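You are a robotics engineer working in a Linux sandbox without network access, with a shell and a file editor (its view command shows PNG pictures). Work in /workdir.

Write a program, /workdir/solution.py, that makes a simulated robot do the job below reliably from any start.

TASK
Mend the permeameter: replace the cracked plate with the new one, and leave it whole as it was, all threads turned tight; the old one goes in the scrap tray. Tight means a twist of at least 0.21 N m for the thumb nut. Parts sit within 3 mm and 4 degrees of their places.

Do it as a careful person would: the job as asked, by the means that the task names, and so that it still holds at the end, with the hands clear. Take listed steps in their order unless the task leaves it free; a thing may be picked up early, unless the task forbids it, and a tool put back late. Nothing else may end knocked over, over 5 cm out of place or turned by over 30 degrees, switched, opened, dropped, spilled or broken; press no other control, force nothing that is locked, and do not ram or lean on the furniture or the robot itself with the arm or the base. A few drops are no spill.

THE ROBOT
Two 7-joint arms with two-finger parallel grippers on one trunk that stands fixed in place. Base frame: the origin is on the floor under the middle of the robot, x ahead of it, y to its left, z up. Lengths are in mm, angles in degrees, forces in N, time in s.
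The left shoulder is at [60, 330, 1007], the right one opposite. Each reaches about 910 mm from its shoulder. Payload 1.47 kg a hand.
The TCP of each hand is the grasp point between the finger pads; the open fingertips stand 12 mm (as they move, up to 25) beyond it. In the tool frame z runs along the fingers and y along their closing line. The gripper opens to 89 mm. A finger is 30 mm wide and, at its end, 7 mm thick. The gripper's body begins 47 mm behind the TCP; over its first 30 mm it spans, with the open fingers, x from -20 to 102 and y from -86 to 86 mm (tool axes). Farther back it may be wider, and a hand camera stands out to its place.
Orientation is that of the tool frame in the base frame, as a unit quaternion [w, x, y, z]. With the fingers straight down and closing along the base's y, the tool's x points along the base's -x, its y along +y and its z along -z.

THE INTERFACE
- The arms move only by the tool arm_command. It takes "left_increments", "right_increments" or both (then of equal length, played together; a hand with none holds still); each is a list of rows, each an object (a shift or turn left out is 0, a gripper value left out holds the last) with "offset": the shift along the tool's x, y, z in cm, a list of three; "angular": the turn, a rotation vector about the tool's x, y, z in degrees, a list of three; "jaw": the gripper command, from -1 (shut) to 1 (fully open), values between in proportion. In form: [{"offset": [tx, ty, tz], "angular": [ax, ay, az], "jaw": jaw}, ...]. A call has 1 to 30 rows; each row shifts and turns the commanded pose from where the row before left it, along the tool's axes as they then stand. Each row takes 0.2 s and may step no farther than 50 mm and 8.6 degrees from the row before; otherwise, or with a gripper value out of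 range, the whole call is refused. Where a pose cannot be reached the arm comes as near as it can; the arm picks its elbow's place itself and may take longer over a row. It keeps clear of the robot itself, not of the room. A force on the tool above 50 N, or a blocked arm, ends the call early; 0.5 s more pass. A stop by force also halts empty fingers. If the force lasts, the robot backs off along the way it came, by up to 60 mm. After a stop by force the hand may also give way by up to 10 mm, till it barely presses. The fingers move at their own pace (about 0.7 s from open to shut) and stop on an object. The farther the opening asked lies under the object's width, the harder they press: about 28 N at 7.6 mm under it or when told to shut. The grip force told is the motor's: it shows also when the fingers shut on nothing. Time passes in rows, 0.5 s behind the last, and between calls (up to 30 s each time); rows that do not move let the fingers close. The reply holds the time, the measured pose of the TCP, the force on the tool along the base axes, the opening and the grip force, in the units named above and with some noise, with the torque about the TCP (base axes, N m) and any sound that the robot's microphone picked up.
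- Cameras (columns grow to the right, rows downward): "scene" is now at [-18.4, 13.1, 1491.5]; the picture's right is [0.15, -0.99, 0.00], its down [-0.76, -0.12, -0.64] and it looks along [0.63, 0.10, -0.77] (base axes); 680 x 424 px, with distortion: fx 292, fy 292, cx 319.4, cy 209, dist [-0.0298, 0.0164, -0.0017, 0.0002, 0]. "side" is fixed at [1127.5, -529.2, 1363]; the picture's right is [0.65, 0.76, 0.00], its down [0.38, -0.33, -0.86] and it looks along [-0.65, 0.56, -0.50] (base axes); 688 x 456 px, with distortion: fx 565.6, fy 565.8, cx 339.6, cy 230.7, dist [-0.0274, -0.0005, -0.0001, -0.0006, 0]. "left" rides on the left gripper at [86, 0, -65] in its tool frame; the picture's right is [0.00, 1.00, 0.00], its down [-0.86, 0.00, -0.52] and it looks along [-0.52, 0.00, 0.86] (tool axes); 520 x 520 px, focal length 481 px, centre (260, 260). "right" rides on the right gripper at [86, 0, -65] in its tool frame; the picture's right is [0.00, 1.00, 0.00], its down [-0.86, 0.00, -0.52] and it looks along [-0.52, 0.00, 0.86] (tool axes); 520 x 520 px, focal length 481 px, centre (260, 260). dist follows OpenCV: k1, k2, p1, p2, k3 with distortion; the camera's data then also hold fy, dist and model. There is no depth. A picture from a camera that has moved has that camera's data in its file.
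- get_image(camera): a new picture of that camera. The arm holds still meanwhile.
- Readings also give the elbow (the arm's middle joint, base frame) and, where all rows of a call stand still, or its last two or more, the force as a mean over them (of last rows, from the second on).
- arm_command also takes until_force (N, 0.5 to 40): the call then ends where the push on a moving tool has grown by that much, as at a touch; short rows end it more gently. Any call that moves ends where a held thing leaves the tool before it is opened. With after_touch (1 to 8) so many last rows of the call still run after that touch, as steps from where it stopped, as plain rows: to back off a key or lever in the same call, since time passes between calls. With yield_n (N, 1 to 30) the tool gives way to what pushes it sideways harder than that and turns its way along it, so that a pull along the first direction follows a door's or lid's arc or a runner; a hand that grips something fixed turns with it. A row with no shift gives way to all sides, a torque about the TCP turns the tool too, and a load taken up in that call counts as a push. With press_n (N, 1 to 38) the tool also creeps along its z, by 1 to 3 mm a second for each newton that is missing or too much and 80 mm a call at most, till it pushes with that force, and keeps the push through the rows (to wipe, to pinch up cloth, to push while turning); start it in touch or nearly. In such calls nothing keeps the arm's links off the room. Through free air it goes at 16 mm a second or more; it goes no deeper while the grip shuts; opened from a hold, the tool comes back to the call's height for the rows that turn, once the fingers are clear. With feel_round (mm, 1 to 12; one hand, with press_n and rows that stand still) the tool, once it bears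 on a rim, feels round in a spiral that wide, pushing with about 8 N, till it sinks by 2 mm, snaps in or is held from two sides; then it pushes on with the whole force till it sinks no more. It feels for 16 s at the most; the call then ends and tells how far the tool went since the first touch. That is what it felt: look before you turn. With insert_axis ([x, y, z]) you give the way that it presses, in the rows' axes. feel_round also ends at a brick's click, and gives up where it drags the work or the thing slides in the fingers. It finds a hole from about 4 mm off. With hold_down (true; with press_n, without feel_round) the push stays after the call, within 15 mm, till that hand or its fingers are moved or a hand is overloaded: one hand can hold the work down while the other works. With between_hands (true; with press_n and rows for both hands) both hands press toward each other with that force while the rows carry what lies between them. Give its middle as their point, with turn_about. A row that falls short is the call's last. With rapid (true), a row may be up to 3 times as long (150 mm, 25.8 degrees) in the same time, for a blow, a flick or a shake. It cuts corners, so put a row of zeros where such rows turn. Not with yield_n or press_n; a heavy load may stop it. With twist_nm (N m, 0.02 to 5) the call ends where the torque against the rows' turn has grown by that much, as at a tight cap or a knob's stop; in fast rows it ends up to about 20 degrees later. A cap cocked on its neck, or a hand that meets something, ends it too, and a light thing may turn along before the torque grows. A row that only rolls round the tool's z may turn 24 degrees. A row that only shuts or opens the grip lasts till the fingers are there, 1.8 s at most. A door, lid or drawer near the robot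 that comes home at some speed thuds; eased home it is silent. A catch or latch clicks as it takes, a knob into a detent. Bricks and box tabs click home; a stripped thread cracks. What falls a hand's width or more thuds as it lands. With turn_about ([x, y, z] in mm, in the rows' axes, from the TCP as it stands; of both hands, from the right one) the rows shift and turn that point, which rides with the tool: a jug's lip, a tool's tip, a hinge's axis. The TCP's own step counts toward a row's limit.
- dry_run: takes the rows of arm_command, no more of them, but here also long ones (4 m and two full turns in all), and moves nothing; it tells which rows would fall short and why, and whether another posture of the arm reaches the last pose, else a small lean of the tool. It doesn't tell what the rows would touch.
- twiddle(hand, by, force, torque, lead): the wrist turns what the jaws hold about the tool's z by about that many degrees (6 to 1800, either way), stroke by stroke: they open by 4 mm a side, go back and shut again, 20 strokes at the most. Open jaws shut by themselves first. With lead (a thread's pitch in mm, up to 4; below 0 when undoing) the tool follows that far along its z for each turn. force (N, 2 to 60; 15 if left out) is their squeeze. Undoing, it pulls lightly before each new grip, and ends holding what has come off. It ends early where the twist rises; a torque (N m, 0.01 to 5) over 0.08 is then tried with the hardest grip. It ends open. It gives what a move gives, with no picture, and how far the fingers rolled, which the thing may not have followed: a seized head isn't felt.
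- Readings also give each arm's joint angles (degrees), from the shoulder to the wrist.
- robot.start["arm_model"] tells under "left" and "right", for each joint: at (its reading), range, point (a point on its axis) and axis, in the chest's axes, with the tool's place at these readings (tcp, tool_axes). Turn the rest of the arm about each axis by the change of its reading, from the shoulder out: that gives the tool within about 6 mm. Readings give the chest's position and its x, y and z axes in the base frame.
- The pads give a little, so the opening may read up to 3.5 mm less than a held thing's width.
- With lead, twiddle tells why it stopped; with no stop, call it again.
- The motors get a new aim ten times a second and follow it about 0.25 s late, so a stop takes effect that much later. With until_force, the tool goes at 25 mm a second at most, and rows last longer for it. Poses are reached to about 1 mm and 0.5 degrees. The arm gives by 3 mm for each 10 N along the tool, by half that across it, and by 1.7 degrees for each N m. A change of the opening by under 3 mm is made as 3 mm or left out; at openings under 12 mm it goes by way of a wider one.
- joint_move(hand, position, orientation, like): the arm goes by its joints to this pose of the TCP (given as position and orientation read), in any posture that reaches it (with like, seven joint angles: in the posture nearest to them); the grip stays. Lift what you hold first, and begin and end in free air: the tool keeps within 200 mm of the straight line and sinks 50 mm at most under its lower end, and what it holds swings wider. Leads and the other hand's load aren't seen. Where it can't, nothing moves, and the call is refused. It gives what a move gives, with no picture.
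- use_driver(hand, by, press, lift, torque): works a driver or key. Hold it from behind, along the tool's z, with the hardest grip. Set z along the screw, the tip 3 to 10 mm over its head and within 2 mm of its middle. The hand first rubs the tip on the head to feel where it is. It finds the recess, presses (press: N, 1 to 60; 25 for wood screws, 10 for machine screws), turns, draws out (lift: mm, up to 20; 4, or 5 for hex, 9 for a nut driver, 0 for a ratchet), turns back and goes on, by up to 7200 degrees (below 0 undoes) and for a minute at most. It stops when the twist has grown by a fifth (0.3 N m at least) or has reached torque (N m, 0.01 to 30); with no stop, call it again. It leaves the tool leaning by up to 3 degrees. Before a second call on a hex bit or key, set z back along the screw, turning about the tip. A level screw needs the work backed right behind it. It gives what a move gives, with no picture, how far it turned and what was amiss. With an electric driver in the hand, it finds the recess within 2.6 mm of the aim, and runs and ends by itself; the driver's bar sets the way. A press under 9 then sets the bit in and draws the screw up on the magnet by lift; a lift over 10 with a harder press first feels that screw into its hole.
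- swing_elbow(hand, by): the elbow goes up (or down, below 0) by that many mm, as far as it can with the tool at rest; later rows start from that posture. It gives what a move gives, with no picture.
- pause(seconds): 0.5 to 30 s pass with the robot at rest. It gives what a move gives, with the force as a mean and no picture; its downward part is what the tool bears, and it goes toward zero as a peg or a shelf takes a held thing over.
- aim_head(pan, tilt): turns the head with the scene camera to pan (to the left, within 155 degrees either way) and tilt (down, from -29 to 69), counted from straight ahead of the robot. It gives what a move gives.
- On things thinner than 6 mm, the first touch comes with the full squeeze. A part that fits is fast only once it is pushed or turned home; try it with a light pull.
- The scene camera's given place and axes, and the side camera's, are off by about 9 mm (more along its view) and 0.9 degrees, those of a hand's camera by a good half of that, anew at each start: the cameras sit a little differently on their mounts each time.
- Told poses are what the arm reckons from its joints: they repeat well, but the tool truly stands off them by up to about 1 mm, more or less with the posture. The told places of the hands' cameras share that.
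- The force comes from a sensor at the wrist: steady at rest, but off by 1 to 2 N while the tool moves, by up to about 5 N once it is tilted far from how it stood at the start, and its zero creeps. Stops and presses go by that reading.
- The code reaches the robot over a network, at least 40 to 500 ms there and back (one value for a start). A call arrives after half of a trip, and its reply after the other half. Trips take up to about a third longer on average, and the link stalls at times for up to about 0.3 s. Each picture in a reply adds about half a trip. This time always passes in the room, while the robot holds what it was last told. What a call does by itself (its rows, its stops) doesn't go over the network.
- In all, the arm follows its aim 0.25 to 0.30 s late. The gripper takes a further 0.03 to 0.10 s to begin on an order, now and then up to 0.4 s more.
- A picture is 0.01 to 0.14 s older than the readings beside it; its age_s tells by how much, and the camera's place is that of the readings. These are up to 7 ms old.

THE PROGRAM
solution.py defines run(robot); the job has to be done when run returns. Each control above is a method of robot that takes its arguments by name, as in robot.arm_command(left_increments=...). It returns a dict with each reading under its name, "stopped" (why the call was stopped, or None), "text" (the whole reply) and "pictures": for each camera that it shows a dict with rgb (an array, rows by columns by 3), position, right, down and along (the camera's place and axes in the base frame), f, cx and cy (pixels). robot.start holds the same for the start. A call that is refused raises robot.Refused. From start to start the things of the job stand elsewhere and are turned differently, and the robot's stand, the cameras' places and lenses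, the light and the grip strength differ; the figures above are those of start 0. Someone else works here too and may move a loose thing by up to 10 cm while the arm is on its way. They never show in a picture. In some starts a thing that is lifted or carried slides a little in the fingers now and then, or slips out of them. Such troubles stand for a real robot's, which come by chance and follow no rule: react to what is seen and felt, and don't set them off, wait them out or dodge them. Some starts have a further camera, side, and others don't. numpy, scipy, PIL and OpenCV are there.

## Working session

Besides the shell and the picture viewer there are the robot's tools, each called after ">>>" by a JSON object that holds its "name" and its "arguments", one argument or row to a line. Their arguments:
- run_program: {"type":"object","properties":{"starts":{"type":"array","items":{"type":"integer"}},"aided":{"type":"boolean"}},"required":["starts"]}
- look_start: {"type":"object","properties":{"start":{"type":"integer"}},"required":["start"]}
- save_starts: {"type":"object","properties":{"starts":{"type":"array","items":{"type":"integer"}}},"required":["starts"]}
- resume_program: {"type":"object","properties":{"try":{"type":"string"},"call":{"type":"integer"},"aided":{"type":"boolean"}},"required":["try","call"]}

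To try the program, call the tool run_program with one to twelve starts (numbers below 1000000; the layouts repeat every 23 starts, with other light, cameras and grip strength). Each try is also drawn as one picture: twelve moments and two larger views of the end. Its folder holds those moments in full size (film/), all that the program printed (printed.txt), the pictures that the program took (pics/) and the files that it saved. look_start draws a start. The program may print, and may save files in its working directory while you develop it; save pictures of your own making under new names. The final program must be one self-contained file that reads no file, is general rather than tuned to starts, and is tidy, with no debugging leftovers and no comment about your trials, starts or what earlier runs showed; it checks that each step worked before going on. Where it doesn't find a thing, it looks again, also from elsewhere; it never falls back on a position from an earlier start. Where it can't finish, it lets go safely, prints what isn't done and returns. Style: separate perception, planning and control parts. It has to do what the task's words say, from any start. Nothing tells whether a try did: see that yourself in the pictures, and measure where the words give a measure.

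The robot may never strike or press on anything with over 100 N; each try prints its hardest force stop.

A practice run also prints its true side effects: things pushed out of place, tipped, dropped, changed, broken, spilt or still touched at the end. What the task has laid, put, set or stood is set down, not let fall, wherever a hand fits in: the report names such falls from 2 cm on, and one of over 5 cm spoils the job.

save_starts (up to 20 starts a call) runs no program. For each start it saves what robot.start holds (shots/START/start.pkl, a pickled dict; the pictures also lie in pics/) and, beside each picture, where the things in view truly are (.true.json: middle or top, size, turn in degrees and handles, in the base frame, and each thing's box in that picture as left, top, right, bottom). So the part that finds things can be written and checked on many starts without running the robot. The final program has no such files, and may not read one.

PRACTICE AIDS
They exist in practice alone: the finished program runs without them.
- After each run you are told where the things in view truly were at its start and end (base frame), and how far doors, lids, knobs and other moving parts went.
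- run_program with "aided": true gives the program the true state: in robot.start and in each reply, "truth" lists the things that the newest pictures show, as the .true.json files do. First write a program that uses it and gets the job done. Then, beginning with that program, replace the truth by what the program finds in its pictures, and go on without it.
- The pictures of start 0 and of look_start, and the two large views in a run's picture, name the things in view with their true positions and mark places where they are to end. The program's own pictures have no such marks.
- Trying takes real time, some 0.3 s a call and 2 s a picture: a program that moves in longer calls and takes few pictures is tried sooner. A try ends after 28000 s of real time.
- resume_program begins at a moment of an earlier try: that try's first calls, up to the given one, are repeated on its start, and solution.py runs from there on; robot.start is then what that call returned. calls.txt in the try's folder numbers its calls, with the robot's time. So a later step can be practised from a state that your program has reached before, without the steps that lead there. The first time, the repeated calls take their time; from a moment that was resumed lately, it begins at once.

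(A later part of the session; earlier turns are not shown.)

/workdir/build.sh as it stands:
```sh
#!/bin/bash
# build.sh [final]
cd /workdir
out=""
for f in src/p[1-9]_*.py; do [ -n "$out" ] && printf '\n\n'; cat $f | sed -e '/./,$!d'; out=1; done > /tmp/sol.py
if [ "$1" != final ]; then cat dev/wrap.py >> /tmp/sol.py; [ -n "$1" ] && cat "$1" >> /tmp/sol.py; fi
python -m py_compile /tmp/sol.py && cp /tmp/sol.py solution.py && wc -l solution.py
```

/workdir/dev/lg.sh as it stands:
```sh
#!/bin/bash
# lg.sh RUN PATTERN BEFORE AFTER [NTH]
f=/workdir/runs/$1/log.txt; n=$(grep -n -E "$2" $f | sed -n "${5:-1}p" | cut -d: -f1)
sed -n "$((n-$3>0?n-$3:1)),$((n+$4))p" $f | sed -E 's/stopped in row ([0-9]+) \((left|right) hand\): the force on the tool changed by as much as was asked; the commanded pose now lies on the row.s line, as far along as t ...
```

```bash
cd /workdir && cat src/p6_job.py; cat dev/wrap.py
```

```text
# ======================================================================
# THE JOB
# ======================================================================

TRIES = 6
LOOSE = 1.3     # how far over the head the nuts stand before they are tightened


class Job:
    """The steps of the repair. Each goes by what is seen, so that it can be begun again after a mishap."""

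    def __init__(self, robot):
        self.link, self.bench = Link(robot), Bench()
        self.hands = {side: Hand(self.link, side, self.bench) for side in SHOULDER}
        self.main = self.active = self.hands["left"]    # the hand that works on the cell, and the one now at work

    def steps(self):
        bench = self.bench
        return ([("find the cell, the new plate and the scrap tray", self.survey, ()),
                 ("slide the cell within reach", self.draw_near, ())]
                + [(f"take off the {part.name}", self.take_off, (part,)) for part in (*bench.nuts, bench.head, bench.ring)]
                + [("put the cracked plate in the scrap tray", self.scrap, (bench.old_plate,))]
                + [(f"put on the {part.name}", self.put_on, (part,)) for part in (bench.new_plate, bench.ring, bench.head, *bench.nuts)]
                + [("tighten the thumb nuts", self.clamp, ())])

    def attempt(self, step, *parts):
        for done in range(TRIES):
            try:
                if done:
                    self.recover(*parts)
                step(*parts)
                return True
            except Mishap as mishap:
                print(f"  {mishap}")
        return False

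    def recover(self, part=None):
        """Empty the hand, and see whether the part has ended up on the cell or on the bench."""
        hand = self.active
        hand.aim = hand.pose
        if not hand.load and hand.read("gripper_force") > 5:
            hand.jaws(hand.opening + 14)
        if hand.strained:
            hand.unwind()
        if hand.load:
            hand.check_hold()
            self.park(hand)
        hand.rise()
        if part and (part in self.bench.stack or span(part.place[:3, 3], self.bench.cell.place[:3, 3]) < SEARCH_REACH):
            self.inspect(part)
        if part in self.bench.loose:
            self.search(part)

    def stand_down(self):
        self.attempt(self.recover)
        for hand in self.hands.values():
            self.attempt(hand.rest)

    def use(self, hand):
        if hand is not self.active:
            self.active.rest()
            self.active = hand
        return hand

    def hand_for(self, part, point):
        """The hand to work at a point: the main one, unless the other has to lean much less."""
        return min(self.hands.values(), key=lambda hand: (lean_needed(hand.side, part, point) + 10 * (hand is not self.main),
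                                                          span(point, SHOULDER[hand.side])))

    # ------------------------------------------------------------------ looking

    def clues(self, part):
        """Rough places for a thing: where it was, then from the head's camera, then from high over the bench."""
        bench, middle = self.bench, np.array([650.0, 0.0, self.bench.level])
        if part.place is not None:
            yield part.place
        for pan in (0, 25, -25):
            self.active.rest()
            picture = self.link.look_from_head(pan)
            picture.screens += bench.screens(part)
            yield from (place for _, place in blobs(picture, part.shape, bench.level, middle, 500))
        for side, heading in itertools.product(SHOULDER, (-20, 10, -45)):
            point = at_height(pose(SHOULDER[side] + 650 * direction(heading if side == "left" else -heading)), bench.level)[:3, 3]
            for picture in self.views(self.hands[side], [view_pose(side, point, bench.level, 400, 180)], part):
                yield from (place for _, place in blobs(picture, part.shape, bench.level, point, 300))

    def look_for(self, hand, sought):
        """A picture in which the other known things are marked."""
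        picture = hand.look()
        picture.screens += self.bench.screens(sought)
        if sought is not self.bench.cell:
            picture.screens.append(self.bench.cell_solid())
        return picture

    def views(self, hand, tools, sought):
        """Pictures from those of the poses that the arm reaches."""
        for tool in (tool for tool in tools if tool is not None):
            try:
                self.use(hand).hover(tool)
            except OutOfReach:
                continue
            yield self.look_for(hand, sought)

    def sight(self, hand, picture, part, expected):
        """Note where the picture shows a thing on the bench; tells whether it does."""
        bench, depth = self.bench, 0.3 if hand.calibrated else 12
        place = find(picture, part.shape, bench.standing(part, expected), SEARCH_REACH, depth, lambda point: bench.may_stand(part, point))
        if place is not None:
            part.place = bench.standing(part, place)
        return place is not None

    def search(self, part):
        for clue in self.clues(part):
            point = apply(at_height(clue, self.bench.level), part.shape.level * UP)
            outlooks = ((320, 180), (380, 120), (380, 240)) if clue is part.place else ((300, 180),)
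            tools = {hand: [view_pose(side, point, self.bench.level, *outlook) for outlook in outlooks] for side, hand in self.hands.items()}
            hand = min(tools, key=lambda h: (tools[h][0] is None, span(point, SHOULDER[h.side]) - 200 * h.calibrated))
            if any(self.sight(hand, picture, part, clue) for picture in self.views(hand, tools[hand], part)):
                return
        raise Mishap(f"the {part.name} is nowhere to be seen")

    def calibrate(self, hand, part):
        """Find how the camera sits on the hand, by looking at a thing from all round; gives the pictures."""
        pictures, places, hand.mount = [], [], np.eye(4)
        tools = views_all_round(hand.side, apply(part.place, part.shape.level * UP), self.bench.level, hand.roll > 180)
        for picture in self.views(hand, tools, part):
            place = find(picture, part.shape, part.place, 60, 12)
            if place is not None:
                pictures.append(picture)
                places.append(place)
        fit = calibrate(pictures, places, part.shape) if len(pictures) >= 3 else None
        if fit is None or fit.support < 0.75:
            self.search(part)
            raise Mishap(f"the views of the {part.name} did not agree")
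        hand.mount, part.place, hand.calibrated = fit.mount, fit.place, True
        return pictures

    def correct_height(self, hand, part, error):
        """What the camera took for a thing's height was low by this much; so the camera sits higher on the hand."""
        hand.mount = inverse(CAMERA) @ shifted(CAMERA @ hand.mount, [0, 0, -error])
        part.place = shifted(part.place, error * UP)

    def over_seat(self, part):
        """Hover over a part's seat and take the cell's place anew; gives the picture."""
        bench, hand = self.bench, self.use(self.main)
        others = [p for p in bench.stack if p is not part]
        stacks = [others + [part], others][::1 if part in bench.stack else -1]
        for _ in range(3):
            hand.hover(bench.plan_cell(hand.side, part, bench.seat_of(part)[:3, 3]))
            hand.jaws(part.opening)
            picture = hand.look()
            picture.screens += bench.screens(part)
            before, place = bench.cell.place, find_cell(picture, stacks, bench.cell.place)
            if place is None:
                bench.cell.shape = cell_shape(stacks[0])
                self.search(bench.cell)
                self.use(hand)
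            else:
                bench.cell.place = at_height(place, bench.level)
            if place is not None and span(place[:3, 3], before[:3, 3]) < 15:
                picture.screens.append((bench.cell.place, cell_shape(others).prisms))
                return picture
        raise Mishap("the cell could not be made out")

    def inspect(self, part):
        """See whether a part is on the cell, and note it; tells whether it sits in its seat."""
        bench, picture = self.bench, self.over_seat(part)
        place = find_on_cell(picture, part, bench.seat_of(part))
        here, there = (bench.loose, bench.stack) if place is None else (bench.stack, bench.loose)
        if part in there:
            there.remove(part)
            here.append(part)
        if place is None:
            part.place = bench.cell.place if part.place is None else part.place
            return False
        part.place, error = place, inverse(bench.seat_of(part)) @ place
        return np.linalg.norm(error[:2, 3]) < 2.2 and abs(error[2, 3]) < 2.2 and tilt_of(error) < 3

    def height_of(self, nut):
        """How far a nut is seen to stand over its seat."""
        self.inspect(nut)
        if nut not in self.bench.stack:
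            raise Mishap("the thumb nut is not on its post")
        return nut.place[2, 3] - self.bench.seat_of(nut)[2, 3]

    # ------------------------------------------------------------------ moving things about the bench

    def line_up(self, hand, part, leans):
        """Bring the hand close over a part on the bench, looking at it from high up and again from there; gives hold and pose."""
        looks = 0
        for _ in range(7):
            plan = self.bench.plan_grip(hand.side, part, leans)
            if plan is None:
                raise Mishap(f"the {part.name} lies where this hand can't grip it")
            if looks == 2:
                return plan
            self.use(hand).hover(plan[1])
            if looks:
                hand.move(shifted(plan[1], 55 * UP), 20.0)
            before = part.place
            if self.sight(hand, self.look_for(hand, part), part, before):
                looks = looks + 1 if span(before[:3, 3], part.place[:3, 3]) < (30, 6)[looks] else 0
            else:
                self.search(part)
                looks = int(looks == 0 and span(before[:3, 3], part.place[:3, 3]) < 30)
        raise Mishap(f"the {part.name} does not stay where it is seen")

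    def pick(self, hand, part, leans):
        """Grip a part on the bench, lift it a little and see that it is held well."""
        if not hand.calibrated:
            self.calibrate(hand, part)
            self.correct_height(hand, part, self.bench.standing(part, part.place)[2, 3] - part.place[2, 3])
        hand.jaws(part.opening)
        held, tool = self.line_up(hand, part, leans)
        hand.grasp(part, tool, 0.0)
        self.bench.loose.remove(part)
        hand.load, hand.held, gripped = part, held, hand.aim
        hand.move(shifted(gripped, 12 * UP), 4.0)
        if hand.check_hold() > 3:
            hand.put_down(gripped)
            raise Mishap(f"the {part.name} was not held well")

    def park(self, hand, taker=None):
        plan = self.bench.plan_parking(hand.side, hand.load, hand.held, (taker or hand).side)
        if plan is None:
            raise Mishap(f"there is no room to put the {hand.load.name} down")
        try:
            hand.carry(plan[0])
            hand.put_down(plan[0])
        except Mishap:
            self.bench.rule_out(plan[1])
            raise

    def fetch(self, hand, part, leans):
        """Get a part from the bench into this hand; one that is too far for that is first put down nearer."""
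        if self.bench.plan_grip(hand.side, part, leans) is None:
            helper = self.use(self.hand_for(part, part.place[:3, 3]))
            self.pick(helper, part, LEANS)
            self.park(helper, hand)
        self.pick(self.use(hand), part, leans)

    # ------------------------------------------------------------------ work on the cell

    def grip_on_cell(self, part):
        """The pose in which to grip a part where it was last seen on the cell."""
        return self.bench.plan_cell(self.main.side, part, part.place[:3, 3])

    def slide(self, goal):
        """Slide the whole cell by the bar of its head, taking a little of its weight."""
        bench, hand = self.bench, self.main
        if not self.inspect(bench.head):
            raise Mishap("the head is not in its seat")
        hand.grasp(bench.head, self.grip_on_cell(bench.head), 0.0)
        end = goal @ inverse(bench.cell.place) @ hand.aim
        hand.move(shifted(hand.aim, 2.5 * UP), 1.0)
        hand.move(shifted(end, 2.5 * UP), 2.0)
        for _ in range(3):
            hand.move(shifted(hand.aim, 0.7 * (end - hand.pose)[:3, 3] * [1, 1, 0]), 1.0)
        hand.move(at_height(hand.aim, end[2, 3]), 1.0)
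        hand.jaws(bench.head.opening)
        bench.cell.place = goal
        self.inspect(bench.head)

    def turn(self, nut, by, torque):
        """Turn a nut that has just been looked at; tells why that ended early, if it did."""
        self.main.approach(self.grip_on_cell(nut))
        return self.main.twiddle(nut, self.bench.seat_of(nut)[:3, 3], by, torque)

    def take_out(self, part):
        """Lift a part off the cell, straight up till it is clear of what guides it."""
        bench, hand = self.bench, self.main
        self.inspect(part)
        if part not in bench.stack:
            raise Mishap(f"the {part.name} is not on the cell")
        if part.shape is not NUT:
            hand.grasp(part, self.grip_on_cell(part), bench.level + BASE_TOP - part.place[2, 3])
        elif "come off" in self.turn(part, -4500, UNDO):
            hand.shut_on(part)
        else:
            raise Mishap("the thumb nut has not come off its thread")
        gripped = hand.aim
        clear = bench.level + part.entry + 9 + nominal_hold(part)[2, 3]
        if hand.feel(raised_to(hand.side, gripped, max(clear, gripped[2, 3])), 2.0, 10.0) and hand.grips(part):
            hand.move(gripped, 2.0)
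            raise Mishap(f"the {part.name} sticks")
        bench.stack.remove(part)
        hand.load, hand.held = part, nominal_hold(part)
        hand.check_hold()

    def insert(self, part):
        """Lower the held part into its seat; a nut only as far as the start of its thread."""
        bench, hand = self.bench, self.main
        seat = shifted(bench.seat_of(part), THREAD_TRAVEL * UP * (part.shape is NUT))
        entry = at_height(seat, bench.level + part.entry + 4)
        hand.carry(bench.plan_cell(hand.side, part, entry[:3, 3], hand.held))
        hand.check_hold()
        if tilt_of(hand.held) > 2:
            raise Mishap(f"the {part.name} sits askew in the fingers")
        above = bench.plan_cell(hand.side, part, entry[:3, 3], hand.held)
        hand.approach(above)
        hand.trim(above)
        if not hand.ease_in(shifted(above, (seat - entry)[:3, 3])):
            hand.feel(above, 2.0, 10.0)
            raise Mishap(f"the {part.name} does not go down into its seat")
        bench.loose.remove(hand.let_go())
        bench.stack.append(part)
        part.place = seat

    def settle(self, part):
        """Tells whether a part sits in its seat; a nut is first turned till it stands just clear of the head."""
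        if part.shape is not NUT:
            return self.inspect(part)
        for _ in range(7):
            excess = self.height_of(part) - LOOSE
            if abs(excess) < 0.8:
                return True
            self.turn(part, 360 * excess / PITCH, SNUG if excess > 0 else UNDO)
        return False

    def tighten(self, nut, torque):
        """Turn a nut till a fresh grip no longer moves it. Hard turns are kept short, or they might wind the cell round."""
        for _ in range(6):
            self.height_of(nut)
            if "torque asked" in self.turn(nut, 150 if torque > SNUG else 900, torque) and self.link.readings["fingers rolled"] < 60:
                return
        raise Mishap("a thumb nut has not become tight")

    # ------------------------------------------------------------------ the steps

    def survey(self):
        bench, cell = self.bench, self.bench.cell
        for hand in self.hands.values():
            if not hand.resting:
                hand.move(aloft(hand.side, hand.aim, SHOULDER[hand.side][2] - 80))
                hand.rest()
        overview, middle = self.link.look_from_head(0), np.array([650.0, 0.0, bench.level])
        rough = {part: next(iter(blobs(overview, part.shape, bench.level, middle, 500)), (0, None)) for part in (cell, *bench.loose)}
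        if cell.place is None:
            cell.place = rough[cell][1]
            self.search(cell)
        self.main = max(self.hands.values(), key=lambda hand: nut_slack(hand.side, cell.place))
        hand = self.use(self.main)
        hand.jaws(WIDE_OPEN)
        pictures = self.calibrate(hand, cell)
        hand.jaws(bench.head.opening)
        tool = bench.plan_cell(hand.side, bench.head, apply(cell.place, bench.head.seat))
        tool = at_height(tool, cell.place[2, 3] + bench.head.seat[2] + HEAD_DISC_TOP + fingertip(hand.opening))
        hand.hover(tool)
        error = hand.touch_down(tool, 6.0)
        hand.rise()
        if abs(error) > 4.5:
            raise Mishap("the cell is not as high as it seemed")
        self.correct_height(hand, cell, error)
        bench.level = cell.place[2, 3]
        for picture in pictures:
            picture.camera = picture.told @ hand.mount
        if rough[cell][1] is not None and span(rough[cell][1][:3, 3], cell.place[:3, 3]) < 80:
            overview.camera = overview.told = shifted(overview.camera, cell.place[:3, 3] - rough[cell][1][:3, 3])
        for part in bench.loose:
            found = [find_whole(picture, part.shape, cell.place, 400) for picture in pictures]
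            found += [place for score, place in blobs(overview, part.shape, bench.level, middle, 500, 1) if score > 0.6]
            part.place = next((at_height(place, bench.level) for place in found if place is not None), None)
            if part.place is None:
                self.search(part)
        bench.chart(pictures, overview)

    def draw_near(self):
        if nut_slack(self.main.side, self.bench.cell.place) < LEAST_SLACK:
            self.slide(drawn_near(self.main.side, self.bench.cell.place))
            if nut_slack(self.main.side, self.bench.cell.place) < LEAST_SLACK:
                raise Mishap("the cell is still too far off")

    def take_off(self, part):
        if part in self.bench.stack:
            self.take_out(part)
            self.park(self.main)

    def scrap(self, plate):
        bench = self.bench
        self.search(bench.tray)
        if plate in bench.stack or not bench.in_tray(plate.place[:3, 3]):
            point = bench.tray.place[:3, 3]
            hand = self.hand_for(plate, point)
            lean = lean_needed(hand.side, plate, point)
            if plate in bench.stack:
                self.take_out(plate)
                if hand is not self.main or lean > 12:
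                    self.park(self.main, hand)
            if not hand.load:
                self.fetch(hand, plate, [angle for angle in LEANS if angle >= min(lean, LEANS[-1])])
            plan = bench.plan_scrap(hand.side, hand.held)
            if plan is None:
                raise Mishap("the scrap tray is out of this hand's reach")
            hand.carry(plan[1])
            hand.put_down(plan[1])
            self.search(bench.tray)
            self.search(plate)
        if not bench.in_tray(plate.place[:3, 3]):
            raise Mishap("the cracked plate is not in the scrap tray")
        bench.loose.remove(plate)

    def put_on(self, part):
        if part in self.bench.stack:
            if self.settle(part):
                return
            self.take_off(part)
        self.over_seat(part)
        self.fetch(self.main, part, [0])
        self.insert(part)
        if not self.settle(part):
            raise Mishap(f"the {part.name} does not sit in its seat")

    def clamp(self):
        """Tighten the nuts by turns, since one tightened alone tips the head and jams the other."""
        first, second = sorted(self.bench.nuts, key=lambda nut: nut.place[2, 3])
        self.put_on(first)
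        self.put_on(second)
        self.tighten(second, SNUG)
        self.height_of(second)
        self.turn(second, -120, UNDO)
        self.tighten(first, SNUG)
        for nut in (second, first) * 2:
            self.tighten(nut, TIGHT)
        if max(abs(self.height_of(nut)) for nut in (first, second)) > 1.8:
            raise Mishap("the head is not clamped level")


def run(robot):
    job = Job(robot)
    steps = job.steps()
    while steps:
        what, step, parts = steps[0]
        print(what)
        if not job.attempt(step, *parts):
            break
        steps.pop(0)
    job.stand_down()
    print("Not done: " + "; ".join(what for what, _, _ in steps) if steps else "The permeameter is mended.")


# ---------------------------------------------------------------- development wrapper
import pickle, time, sys, traceback, builtins
np.set_printoptions(suppress=True, linewidth=220, precision=1)
_LOG = open('log.txt', 'w', buffering=1)
_S = dict(n=0, pic=0, truth={}, t0=time.time(), clock=0, job=None)
def _log(*a): builtins.print(*a, file=_LOG)
def print(*a):
    _log('#####', '%.0fs' % _S['clock'], *a)
    if a and (a[0].startswith('  ') or a[0].startswith(('Not', 'The'))): builtins.print('%.0fs' % _S['clock'], *a)
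def _where():
    f = sys._getframe(2); out = []
    while f:
        if f.f_code.co_name in ('attempt',): break
        if not f.f_code.co_name.startswith(('_', '<')) and f.f_code.co_name not in ('call', 'play', 'picture', 'wrapped'): out.append(f.f_code.co_name)
        f = f.f_back
    return '<'.join(out[:4])
def _rel():
    h = [t for t in _S['truth'] or [] if t['name'] == 'cell base']
    ns = sorted([t for t in _S['truth'] or [] if t['name'] == 'thumb nut' and 830 < t['centre'][2] < 852], key=lambda t: t['centre'][0] + t['centre'][1] * 0.37)
    return [int(wrap(t['yaw'] - h[0]['yaw'])) for t in ns] if h else []
def _nuts():
    r = _rel()
    return ' N%s' % r if r else ''
class _Robot:
    def __init__(s, r): s.r = r; s.start = r.start; s.Refused = r.Refused
    def __getattr__(s, name):
        def wrapped(**k):
            rep = getattr(s.r, name)(**k); _S['n'] += 1
            if 'truth' in rep: _S['truth'] = rep['truth']
            if name == 'get_image':
                _log('%d get_image %s  [%s]' % (_S['n'], k['camera'], _where())); return rep
            _S['clock'] = rep.get('clock', 0)
            side = k.get('hand') or ('left' if 'left_increments' in k else 'right')
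            rows = k.get(side + '_increments')
            opt = {a: b for a, b in k.items() if not a.endswith('increments') and a != 'hand'}
            what = name if rows is None else 'jaw' if 'jaw' in rows[0] else 'idle' if not rows[0] else '%drows' % len(rows)
            extra = [l for l in rep['text'].split('\n') if not l.startswith(('left', 'right', 'chest', 'head', 'clock')) and l.strip()]
            _log('%d %.0fs %s %s %s p%s F%s Mz %.2f w %.1f g %.0f J %s %s [%s]' % (_S['n'], _S['clock'], side[0], what, opt or '', np.array(rep[side + '_position']), np.array(rep[side + '_wrist_force']), rep[side + '_moment'][2],
                 rep[side + '_grip_width'], rep[side + '_gripper_force'], ','.join('%.0f' % rep[side + '_joint angles'][j] for j in (0, 1, 2, 6)), ' | '.join(extra)[:400] + _nuts() + (' JOINTS %s %s' % (rep[side + '_joint angles'], rep['text'][-300:].replace('\n', ' ')) if 'out of reach' in rep['text'] or name == 'joint_move' else ''), _where()))
            return rep
        return wrapped
_Pinit = Picture.__init__
def _init(s, data, tcp=None, opening=None, mount=np.eye(4), cast=None):
    _Pinit(s, data, tcp, opening, mount, cast); s.n = _S['n']; s.truth = _S['truth']
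    pickle.dump(dict(tcp=tcp, w=opening, mount=mount, cast=cast, truth=_S['truth']), open('p%03d.pkl' % s.n, 'wb'))
Picture.__init__ = _init
_NAMES = {id(NUT): 'thumb nut', id(HEAD): 'cell head', id(RING): 'brass soil ring', id(OLD_PLATE): 'cracked plate', id(NEW_PLATE): 'new plate', id(TRAY): 'scrap'}
def _desc(pic, shape, place):
    name = _NAMES.get(id(shape), 'cell')
    if place is None: return '%s NONE' % name
    s = '%s at %s yaw %.1f tilt %.1f' % (name, place[:3, 3], yaw_of(place), tilt_of(place))
    try:
        f = fit_edges([pic], shape, place, np.zeros(6)); s += ' sup %.2f/%d pur %.2f' % (f.support, f.edges, purity(pic, shape, place))
    except Exception as e: s += ' ?%r' % e
    ts = [t for t in pic.truth or [] if t['name'] == (name if name != 'cell' else 'cell base')]
    if ts:
        g = lambda t: np.array(t.get('centre') or t.get('top'))
        t = min(ts, key=lambda t: span(g(t), place[:3, 3])); c = g(t) - (direction(t['yaw']) * 10.6 if name == 'cell' else 0)
        s += '  ERR %s z %.1f' % (place[:2, 3] - c[:2], place[2, 3] - t.get('foot_top_z', [740])[0]) + (' yaw %.1f' % wrap(yaw_of(place) - t['yaw'], 180) if shape.period == 180 else '') + (' ttilt %s' % t['tilt'] if t.get('tilt') else '')
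    return s
def _spy(name, shape_of, place_of):
    fn = globals()[name]
    def spied(pic, *a, **k):
        _S['depth'] = _S.get('depth', 0) + 1
        out = fn(pic, *a, **k); _S['depth'] -= 1
        if not _S['depth']:
            pickle.dump((name, pic.n, [(p, [(q.outline, q.low, q.high) for q in ps]) for p, ps in pic.screens], None if out is None else place_of(pic, out),
                         [(q.outline, q.low, q.high, q.edges) for q in shape_of(a).prisms], [x for x in a if isinstance(x, np.ndarray)]), _FITS); _FITS.flush()
            _log('      %s #%d: %s' % (name, pic.n, _desc(pic, shape_of(a), None if out is None else place_of(pic, out))),
                 '' if name != 'find_in_hand' or out is None else 'held %s change %s' % (out[:3, 3], out[:3, 3] - a[1][:3, 3]))
        return out
    globals()[name] = spied
_FITS = open('fits.pkl', 'wb')
_spy('find', lambda a: a[0], lambda p, o: o)
_spy('find_cell', lambda a: cell_shape(a[0][0]), lambda p, o: o)
_spy('find_on_cell', lambda a: a[0].shape, lambda p, o: o)
_spy('find_in_hand', lambda a: a[0], lambda p, o: p.tool @ o)
_cal = calibrate
def calibrate(pictures, places, shape):
    f = _cal(pictures, places, shape); _log('      calibrate', len(pictures), 'mount', f.mount[:3, 3], rotvec(f.mount[:3, :3]), 'sup %.2f' % f.support, f.place[:3, 3]); return f
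_chart = Bench.chart
def _chart2(s, *a):
    _chart(s, *a); pickle.dump((s.grid, s.room, s.headroom, s.cell.place, [p.place for p in s.loose]), open('map.pkl', 'wb'))
Bench.chart = _chart2
_run = run
def run(robot):
    try: _run(_Robot(robot))
    except Exception:
        _log(traceback.format_exc()); builtins.print(traceback.format_exc()[-900:])
    builtins.print('calls', _S['n'], 'sim', _S['clock'], 'real %.0f' % (time.time() - _S['t0']))
```

```bash
cd /workdir && ./build.sh
```

```text
1739 solution.py
```

>>> {"name": "run_program", "arguments": {
  "starts": [115,116,117,118,119,120,121,122,123,124,125,126],
  "aided": false
}}

```text
start 115: the program ran to its end; ended at 1570 s after 535 calls; force stops 0; side effects: none; picture: runs/029_start115/film.png
truly, at the start (base frame, mm): cell base middle [598.0, -42.0, 795.0], turned 43.0 degrees; new plate middle [600.0, 135.0, 744.0], turned -49.0 degrees; brass soil ring middle [591.0, -49.0, 791.0], turned 43.0 degrees; cell head middle [591.0, -49.0, 832.0], turned 43.0 degrees; thumb nut middle [554.0, -83.0, 841.0], turned 43.0 degrees; thumb nut middle [627.0, -14.0, 841.0], turned 43.0 degrees; cracked plate middle [591.0, -49.0, 766.0], turned 43.0 degrees; scrap top [804.0, 101.0, 744.0], turned -1.0 degrees; cell leaflet middle [582.0, 397.0, 873.0], turned -7.0 degrees
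truly, at the end (base frame, mm): cell base middle [598.0, -43.0, 795.0], turned 41.0 degrees; new plate middle [591.0, -50.0, 766.0], turned -48.0 degrees; brass soil ring middle [591.0, -49.0, 791.0], turned 41.0 degrees; cell head middle [591.0, -49.0, 832.0], turned 41.0 degrees; thumb nut middle [553.0, -82.0, 841.0], turned 10.0 degrees; thumb nut middle [628.0, -16.0, 841.0], turned 46.0 degrees; cracked plate middle [804.0, 103.0, 748.0], turned 34.0 degrees; scrap top [804.0, 101.0, 744.0], turned -1.0 degrees; cell leaflet middle [582.0, 397.0, 873.0], turned -7.0 degrees
1570s The permeameter is mended.
calls 535 sim 1570.0 real 1460

start 116: the program ran to its end; ended at 1728 s after 531 calls; force stops 0; side effects: none; picture: runs/029_start116/film.png
truly, at the start (base frame, mm): cell base middle [685.0, -8.0, 795.0], turned -47.0 degrees; new plate middle [589.0, -243.0, 744.0], turned -162.0 degrees; brass soil ring middle [678.0, -1.0, 791.0], turned -47.0 degrees; cell head middle [678.0, -1.0, 832.0], turned -47.0 degrees; thumb nut middle [644.0, 36.0, 841.0], turned -47.0 degrees; thumb nut middle [712.0, -37.0, 841.0], turned -47.0 degrees; cracked plate middle [678.0, -1.0, 766.0], turned -47.0 degrees; scrap top [760.0, -270.0, 744.0], turned -90.0 degrees
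truly, at the end (base frame, mm): cell base middle [683.0, -10.0, 795.0], turned -49.0 degrees; new plate middle [677.0, -2.0, 766.0], turned 140.0 degrees; brass soil ring middle [677.0, -2.0, 791.0], turned -57.0 degrees; cell head middle [676.0, -3.0, 832.0], turned -48.0 degrees; thumb nut middle [643.0, 35.0, 841.0], turned 90.0 degrees; thumb nut middle [710.0, -40.0, 841.0], turned 56.0 degrees; cracked plate middle [759.0, -270.0, 748.0], turned 5.0 degrees; scrap top [760.0, -270.0, 744.0], turned -90.0 degrees
1728s The permeameter is mended.
calls 531 sim 1727.9 real 1636

start 117: the program ran to its end; ended at 1501 s after 507 calls; force stops 0; side effects: none; picture: runs/029_start117/film.png
truly, at the start (base frame, mm): cell base middle [636.0, 80.0, 795.0], turned -91.0 degrees; new plate middle [547.0, -65.0, 744.0], turned -99.0 degrees; brass soil ring middle [636.0, 90.0, 791.0], turned -91.0 degrees; cell head middle [636.0, 90.0, 832.0], turned -91.0 degrees; thumb nut middle [637.0, 140.0, 841.0], turned -91.0 degrees; thumb nut middle [635.0, 40.0, 841.0], turned -91.0 degrees; cracked plate middle [636.0, 90.0, 766.0], turned -91.0 degrees; scrap top [760.0, -170.0, 744.0], turned -90.0 degrees
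truly, at the end (base frame, mm): cell base middle [635.0, 80.0, 795.0], turned -91.0 degrees; new plate middle [637.0, 90.0, 766.0], turned -151.0 degrees; brass soil ring middle [636.0, 90.0, 791.0], turned -92.0 degrees; cell head middle [636.0, 90.0, 832.0], turned -92.0 degrees; thumb nut middle [637.0, 140.0, 841.0], turned 56.0 degrees; thumb nut middle [634.0, 40.0, 841.0], turned 106.0 degrees; cracked plate middle [762.0, -169.0, 748.0], turned -46.0 degrees; scrap top [760.0, -170.0, 744.0], turned -90.0 degrees
1501s The permeameter is mended.
calls 507 sim 1500.8 real 1453

start 118: the program ran to its end; ended at 1583 s after 553 calls; force stops 0; side effects: none; picture: runs/029_start118/film.png
truly, at the start (base frame, mm): cell base middle [618.0, 212.0, 795.0], turned -137.0 degrees; new plate middle [754.0, -89.0, 744.0], turned 98.0 degrees; brass soil ring middle [625.0, 219.0, 791.0], turned -137.0 degrees; cell head middle [625.0, 219.0, 832.0], turned -137.0 degrees; thumb nut middle [661.0, 253.0, 841.0], turned -137.0 degrees; thumb nut middle [589.0, 185.0, 841.0], turned -137.0 degrees; cracked plate middle [625.0, 219.0, 766.0], turned -137.0 degrees; scrap top [582.0, -129.0, 744.0], turned 98.0 degrees; scrap tray middle [582.0, -129.0, 754.0], turned 98.0 degrees
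truly, at the end (base frame, mm): cell base middle [617.0, 213.0, 795.0], turned -137.0 degrees; new plate middle [626.0, 219.0, 766.0], turned 177.0 degrees; brass soil ring middle [625.0, 219.0, 791.0], turned -146.0 degrees; cell head middle [624.0, 220.0, 832.0], turned -138.0 degrees; thumb nut middle [661.0, 254.0, 841.0], turned -142.0 degrees; thumb nut middle [588.0, 186.0, 841.0], turned -27.0 degrees; cracked plate middle [582.0, -130.0, 748.0], turned 139.0 degrees; scrap top [582.0, -129.0, 744.0], turned 98.0 degrees
520s   the thumb nut slipped out of the fingers
1583s The permeameter is mended.
calls 553 sim 1583.3 real 1534

start 119: the program ran to its end; ended at 1669 s after 551 calls; force stops 0; side effects: none; picture: runs/029_start119/film.png
truly, at the start (base frame, mm): cell base middle [670.0, 10.0, 795.0], turned -129.0 degrees; new plate middle [818.0, 59.0, 744.0], turned -9.0 degrees; brass soil ring middle [676.0, 18.0, 791.0], turned -129.0 degrees; cell head middle [676.0, 18.0, 832.0], turned -129.0 degrees; thumb nut middle [707.0, 57.0, 841.0], turned -129.0 degrees; thumb nut middle [645.0, -21.0, 841.0], turned -129.0 degrees; cracked plate middle [676.0, 18.0, 766.0], turned -129.0 degrees; scrap top [656.0, -240.0, 744.0], turned 10.0 degrees
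truly, at the end (base frame, mm): cell base middle [670.0, 10.0, 795.0], turned -131.0 degrees; new plate middle [677.0, 18.0, 766.0], turned 80.0 degrees; brass soil ring middle [677.0, 17.0, 791.0], turned -111.0 degrees; cell head middle [677.0, 18.0, 832.0], turned -131.0 degrees; thumb nut middle [710.0, 56.0, 841.0], turned -144.0 degrees; thumb nut middle [644.0, -20.0, 841.0], turned -150.0 degrees; cracked plate middle [662.0, -234.0, 748.0], turned 147.0 degrees; scrap top [656.0, -240.0, 744.0], turned 10.0 degrees
1669s The permeameter is mended.
calls 551 sim 1669.0 real 1579

start 120: the program ran to its end; ended at 1620 s after 564 calls; force stops 0; side effects: none; picture: runs/029_start120/film.png
truly, at the start (base frame, mm): cell base middle [713.0, 177.0, 795.0], turned -132.0 degrees; new plate middle [663.0, -119.0, 744.0], turned 47.0 degrees; brass soil ring middle [720.0, 185.0, 791.0], turned -132.0 degrees; cell head middle [720.0, 185.0, 832.0], turned -132.0 degrees; thumb nut middle [754.0, 221.0, 841.0], turned -132.0 degrees; thumb nut middle [686.0, 148.0, 841.0], turned -132.0 degrees; cracked plate middle [720.0, 185.0, 766.0], turned -132.0 degrees; scrap top [810.0, -170.0, 744.0], turned -90.0 degrees
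truly, at the end (base frame, mm): cell base middle [714.0, 179.0, 795.0], turned -139.0 degrees; new plate middle [722.0, 184.0, 766.0], turned 129.0 degrees; brass soil ring middle [722.0, 185.0, 791.0], turned -133.0 degrees; cell head middle [721.0, 185.0, 832.0], turned -139.0 degrees; thumb nut middle [760.0, 218.0, 841.0], turned -170.0 degrees; thumb nut middle [684.0, 152.0, 841.0], turned -162.0 degrees; cracked plate middle [805.0, -166.0, 748.0], turned 136.0 degrees; scrap top [810.0, -170.0, 744.0], turned -90.0 degrees
547s   the head slipped out of the fingers
1620s The permeameter is mended.
calls 564 sim 1619.9 real 1510

start 121: the program ran to its end; ended at 1614 s after 503 calls; force stops 0; side effects: none; picture: runs/029_start121/film.png
truly, at the start (base frame, mm): cell base middle [725.0, 253.0, 795.0], turned -160.0 degrees; new plate middle [552.0, 149.0, 744.0], turned -99.0 degrees; brass soil ring middle [735.0, 257.0, 791.0], turned -160.0 degrees; cell head middle [735.0, 257.0, 832.0], turned -160.0 degrees; thumb nut middle [781.0, 274.0, 841.0], turned -160.0 degrees; thumb nut middle [688.0, 239.0, 841.0], turned -160.0 degrees; cracked plate middle [735.0, 257.0, 766.0], turned -160.0 degrees; scrap top [706.0, -50.0, 744.0], turned -167.0 degrees
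truly, at the end (base frame, mm): cell base middle [724.0, 254.0, 795.0], turned -169.0 degrees; new plate middle [734.0, 255.0, 766.0], turned -68.0 degrees; brass soil ring middle [733.0, 256.0, 791.0], turned -110.0 degrees; cell head middle [733.0, 256.0, 832.0], turned -169.0 degrees; thumb nut middle [783.0, 265.0, 841.0], turned 135.0 degrees; thumb nut middle [685.0, 246.0, 841.0], turned -166.0 degrees; cracked plate middle [707.0, -50.0, 748.0], turned 130.0 degrees; scrap top [706.0, -50.0, 744.0], turned -167.0 degrees
1614s The permeameter is mended.
calls 503 sim 1614.3 real 1611

start 122: the program ran to its end; ended at 1159 s after 480 calls; force stops 0; side effects: none; picture: runs/029_start122/film.png
truly, at the start (base frame, mm): cell base middle [682.0, 142.0, 795.0], turned -133.0 degrees; new plate middle [794.0, -112.0, 744.0], turned -57.0 degrees; brass soil ring middle [688.0, 149.0, 791.0], turned -133.0 degrees; cell head middle [688.0, 149.0, 832.0], turned -133.0 degrees; thumb nut middle [723.0, 185.0, 841.0], turned -133.0 degrees; thumb nut middle [654.0, 113.0, 841.0], turned -133.0 degrees; cracked plate middle [689.0, 149.0, 766.0], turned -133.0 degrees; scrap top [585.0, -223.0, 744.0], turned 60.0 degrees; scrap tray middle [585.0, -223.0, 754.0], turned 60.0 degrees
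truly, at the end (base frame, mm): cell base middle [682.0, 142.0, 795.0], turned -133.0 degrees; new plate middle [794.0, -112.0, 744.0], turned -57.0 degrees; brass soil ring middle [601.0, 243.0, 766.0], turned -135.0 degrees; cell head middle [648.0, 332.0, 761.0], turned 140.0 degrees; thumb nut middle [544.0, 292.0, 748.0], turned 175.0 degrees; thumb nut middle [553.0, 173.0, 748.0], turned -157.0 degrees; cracked plate middle [688.0, 149.0, 766.0], turned -133.0 degrees; scrap top [585.0, -223.0, 744.0], turned 60.0 degrees
583s   the soil ring slipped out of the fingers
701s   the soil ring is nowhere to be seen
814s   the soil ring is nowhere to be seen
931s   the soil ring is nowhere to be seen
1029s   the soil ring is nowhere to be seen
1154s   the soil ring is nowhere to be seen
1159s Not done: take off the soil ring; put the cracked plate in the scrap tray; put on the new plate; put on the soil ring; put on the head; put on the thumb nut; put on the thumb nut; tighten the thumb nuts
calls 480 sim 1158.6 real 975

start 123: the program ran to its end; ended at 1638 s after 567 calls; force stops 0; side effects: none; picture: runs/029_start123/film.png
truly, at the start (base frame, mm): cell base middle [632.0, 91.0, 795.0], turned -80.0 degrees; new plate middle [764.0, 86.0, 744.0], turned 149.0 degrees; brass soil ring middle [630.0, 101.0, 791.0], turned -80.0 degrees; cell head middle [630.0, 101.0, 832.0], turned -80.0 degrees; thumb nut middle [621.0, 150.0, 841.0], turned -80.0 degrees; thumb nut middle [639.0, 52.0, 841.0], turned -80.0 degrees; cracked plate middle [630.0, 101.0, 766.0], turned -80.0 degrees; scrap top [760.0, -170.0, 744.0], turned -90.0 degrees
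truly, at the end (base frame, mm): cell base middle [632.0, 91.0, 795.0], turned -80.0 degrees; new plate middle [631.0, 101.0, 766.0], turned 108.0 degrees; brass soil ring middle [631.0, 102.0, 791.0], turned -100.0 degrees; cell head middle [631.0, 102.0, 832.0], turned -80.0 degrees; thumb nut middle [622.0, 150.0, 841.0], turned 74.0 degrees; thumb nut middle [639.0, 52.0, 841.0], turned 30.0 degrees; cracked plate middle [763.0, -169.0, 748.0], turned -76.0 degrees; scrap top [760.0, -170.0, 744.0], turned -90.0 degrees
1638s The permeameter is mended.
calls 567 sim 1638.4 real 1527

start 124: the program ran to its end; ended at 1518 s after 505 calls; force stops 0; side effects: none; picture: runs/029_start124/film.png
truly, at the start (base frame, mm): cell base middle [601.0, 147.0, 795.0], turned -124.0 degrees; new plate middle [763.0, 97.0, 744.0], turned -19.0 degrees; brass soil ring middle [607.0, 155.0, 791.0], turned -124.0 degrees; cell head middle [606.0, 155.0, 832.0], turned -124.0 degrees; thumb nut middle [634.0, 197.0, 841.0], turned -124.0 degrees; thumb nut middle [579.0, 114.0, 841.0], turned -124.0 degrees; cracked plate middle [607.0, 155.0, 766.0], turned -124.0 degrees; scrap top [670.0, -63.0, 744.0], turned 93.0 degrees
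truly, at the end (base frame, mm): cell base middle [600.0, 148.0, 795.0], turned -124.0 degrees; new plate middle [606.0, 156.0, 766.0], turned 90.0 degrees; brass soil ring middle [606.0, 155.0, 791.0], turned -132.0 degrees; cell head middle [606.0, 156.0, 832.0], turned -123.0 degrees; thumb nut middle [634.0, 198.0, 841.0], turned -159.0 degrees; thumb nut middle [578.0, 114.0, 841.0], turned -121.0 degrees; cracked plate middle [670.0, -64.0, 748.0], turned 140.0 degrees; scrap top [670.0, -63.0, 744.0], turned 93.0 degrees
1518s The permeameter is mended.
calls 505 sim 1518.2 real 1497

start 125: the program ran to its end; ended at 1548 s after 515 calls; force stops 0; side effects: none; picture: runs/029_start125/film.png
truly, at the start (base frame, mm): cell base middle [649.0, 10.0, 795.0], turned -75.0 degrees; new plate middle [770.0, -28.0, 744.0], turned 103.0 degrees; brass soil ring middle [646.0, 19.0, 791.0], turned -75.0 degrees; cell head middle [646.0, 19.0, 832.0], turned -75.0 degrees; thumb nut middle [633.0, 68.0, 841.0], turned -75.0 degrees; thumb nut middle [659.0, -29.0, 841.0], turned -75.0 degrees; cracked plate middle [646.0, 19.0, 766.0], turned -75.0 degrees; scrap top [760.0, -270.0, 744.0], turned -90.0 degrees; scrap tray middle [760.0, -270.0, 754.0], turned -90.0 degrees
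truly, at the end (base frame, mm): cell base middle [648.0, 10.0, 795.0], turned -74.0 degrees; new plate middle [645.0, 19.0, 766.0], turned 163.0 degrees; brass soil ring middle [646.0, 19.0, 791.0], turned -94.0 degrees; cell head middle [645.0, 20.0, 832.0], turned -75.0 degrees; thumb nut middle [632.0, 67.0, 841.0], turned -109.0 degrees; thumb nut middle [659.0, -29.0, 841.0], turned -101.0 degrees; cracked plate middle [762.0, -270.0, 748.0], turned -175.0 degrees; scrap top [760.0, -270.0, 744.0], turned -90.0 degrees
1548s The permeameter is mended.
calls 515 sim 1547.5 real 1477

start 126: the program ran to its end; ended at 1507 s after 531 calls; force stops 0; side effects: none; picture: runs/029_start126/film.png
truly, at the start (base frame, mm): cell base middle [677.0, 69.0, 795.0], turned -26.0 degrees; new plate middle [572.0, -55.0, 744.0], turned 87.0 degrees; brass soil ring middle [668.0, 73.0, 791.0], turned -26.0 degrees; cell head middle [668.0, 73.0, 832.0], turned -26.0 degrees; thumb nut middle [623.0, 95.0, 841.0], turned -26.0 degrees; thumb nut middle [713.0, 52.0, 841.0], turned -26.0 degrees; cracked plate middle [668.0, 73.0, 766.0], turned -26.0 degrees; scrap top [725.0, -136.0, 744.0], turned -75.0 degrees
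truly, at the end (base frame, mm): cell base middle [676.0, 69.0, 795.0], turned -29.0 degrees; new plate middle [668.0, 74.0, 766.0], turned 95.0 degrees; brass soil ring middle [667.0, 75.0, 791.0], turned 31.0 degrees; cell head middle [668.0, 74.0, 832.0], turned -28.0 degrees; thumb nut middle [623.0, 98.0, 841.0], turned -57.0 degrees; thumb nut middle [711.0, 50.0, 841.0], turned -15.0 degrees; cracked plate middle [727.0, -136.0, 748.0], turned 177.0 degrees; scrap top [725.0, -136.0, 744.0], turned -75.0 degrees
1507s The permeameter is mended.
calls 531 sim 1506.8 real 1469
```

```bash
cd /workdir && W=230 dev/lg.sh 029_start122 "slipped" 22 30; ls runs/029_start122 | head -20; ls runs/029_start122/pics | tail -50 | head -30
```

```text
107 551s l 23rows p[647.5 331.2 811.2] F[-0.2 0. -1.7] Mz 0.02 w 31.8 g 28 J -8,33,9,-36 [follow<carry<park<take_off]
108 553s l 7rows u5.0 p[648. 331.2 787.5] F[-0.2 0. -1.4] Mz 0.02 w 31.8 g 28 J -8,35,9,-36 [feel<approach<touch_down<put_down]
109 556s l 26rows u3.5 p[648.4 331.4 776.9] F[-0.7 0. 0.1] Mz 0.01 w 31.8 g 28 J -8,37,8,-35 TOUCH 14 [feel<touch_down<put_down<park]
111 558s l jaw p[648.4 331.5 777. ] F[-0.4 0. 0.2] Mz 0.02 w 44.4 g 0 J -8,37,8,-35 [jaws<let_go<put_down<park]
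112 559s l 3rows p[647.7 331.7 797. ] F[-0.4 0. 0. ] Mz 0.01 w 44.4 g 0 J -8,34,9,-36 [follow<move<put_down<park]
113 561s l 6rows p[647.3 331.9 911.1] F[-0.3 0. 0. ] Mz 0.02 w 44.4 g 0 J -8,25,10,-37 [follow<move<rise<put_down]
##### 561s take off the soil ring
114 564s l 11rows p[687.6 147.5 911. ] F[-0.5 0.2 0.2] Mz 0.01 w 44.4 g 0 J 17,40,-2,62 [follow<move<hover<over_seat]
115 565s l jaw p[687.4 147. 910.8] F[-0.3 -0.1 0.1] Mz 0.03 w 66.5 g 0 J 17,40,-1,62 [jaws<over_seat<inspect<take_out]
 find_cell #117: cell at [688.2 146.9 738.8] yaw 46.7 tilt 0.0 sup 0.94/242 pur 1.00 
 find_on_cell #117: brass soil ring at [688.6 147.5 769.8] yaw 46.7 tilt 0.0 sup 0.81/160 pur 1.00 
118 572s l 26rows u5.0 p[687.5 147.7 808.8] F[-0.2 -0.2 0.2] Mz 0.02 w 66.5 g 0 J 17,46,-1,62 [feel<approach<grasp<take_out]
119 574s l jaw p[687.7 147.8 810.3] F[-0.4 -0.2 0.6] Mz 0.01 w 53.9 g 28 J 17,46,-1,62 [jaws<shut_on<grasp<take_out]
120 577s l 12rows u10.0 p[687.6 147.4 832. ] F[-0.4 -0.1 -2. ] Mz 0.02 w 53.9 g 28 J 17,44,-2,62 [feel<take_out<take_off]
 find_in_hand #122: brass soil ring at [688.2 148.1 793.3] yaw -133.4 tilt 0.0 sup 0.94/342 pur 1.00 held [ 1. -0.1 38.8] change [ 1. -0.1 0.2]
123 582s l 10rows p[625.1 215.4 817.1] F[ 0. -1. 1.8] Mz 0.04 w 38.5 g 0 J 9,30,3,31 stopped in row 7 (left hand): the held thing left the tool [follow<carry<park<take_off]
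124 583s l jaw p[625.3 215.5 816.3] F[-0.4 -0.1 0.3] Mz 0.02 w 67.2 g 0 J 9,30,3,31 [jaws<let_go<follow<carry]
##### 583s the soil ring slipped out of the fingers
125 585s l 5rows p[624.9 215.7 910.7] F[-0.2 0.1 -0.1] Mz 0.01 w 67.2 g 0 J 9,23,3,30 [follow<move<rise<recover]
126 586s l 4rows p[688.8 147.4 911.5] F[0. 0.1 0.6] Mz 0.02 w 67.5 g 0 J 17,40,-1,63 [follow<move<hover<over_seat]
127 587s l jaw p[688.3 147.2 910.8] F[-0.3 0.1 0.2] Mz 0.03 w 67.2 g 0 J 17,40,-1,63 [jaws<over_seat<inspect<recover]
 find_cell #129: cell at [688.1 147. 738.8] yaw 46.8 tilt 0.0 sup 0.92/221 pur 1.00 
 find_on_cell #129: brass soil ring NONE 
130 590s l 8rows p[703.8 201.2 987.5] F[-0.4 0. 0.2] Mz 0.01 w 67.5 g 0 J 7,41,8,2 [follow<move<hover<views]
 find #132: brass soil ring NONE 
133 594s l 8rows p[ 661.7 110.7 1039.1] F[-0.2 0. 0. ] Mz 0.01 w 67.2 g 0 J 10,39,19,-46 [follow<move<hover<views]
 find #135: brass soil ring NONE 
136 599s l 15rows p[ 699.2 299.4 1038.7] F[-0.1 -0.3 0.5] Mz 0.02 w 67.2 g 0 J 4,38,-3,51 [follow<move<hover<views]
 find #138: brass soil ring NONE 
139 604s l 14rows p[ 329.5 430. 1120.3] F[-0.1 -0.1 0.1] Mz 0.02 w 67.2 g 0 J -5,-36,-10,58 [follow<move<hover<rest]
140 605s r aim_head {'pan': 0, 'tilt': 48} p[ 329.6 -429.7 1119.6] F[-0.5 0.6 -0.7] Mz 0.01 w 88.9 g 0 J 41,-49,-34,-88 [look_from_head<clues<search<recover]
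142 610s l 18rows p[737. 114.7 976.6] F[-0.2 -0.3 0.2] Mz 0.01 w 67.2 g 0 J 16,53,5,1 [follow<move<hover<views]
 find #144: brass soil ring NONE 
145 614s l 4rows p[662.6 206.1 970.7] F[-0.1 -0.2 0.4] Mz 0.02 w 67.2 g 0 J 9,29,4,1 [follow<move<hover<views]
 find #147: brass soil ring NONE 
calls.txt
film
film.png
fits.pkl
log.txt
map.pkl
p006.pkl
p009.pkl
p013.pkl
p016.pkl
p019.pkl
p022.pkl
p025.pkl
p035.pkl
p057.pkl
p069.pkl
p090.pkl
p101.pkl
p106.pkl
p117.pkl
426_right.json
426_right.png
429_right.json
429_right.png
438_left.json
438_left.png
441_left.json
441_left.png
444_left.json
444_left.png
447_left.json
447_left.png
450_scene.json
450_scene.png
453_left.json
453_left.png
456_left.json
456_left.png
459_scene.json
459_scene.png
462_left.json
462_left.png
465_left.json
465_left.png
468_scene.json
468_scene.png
471_left.json
471_left.png
474_left.json
474_left.png
```

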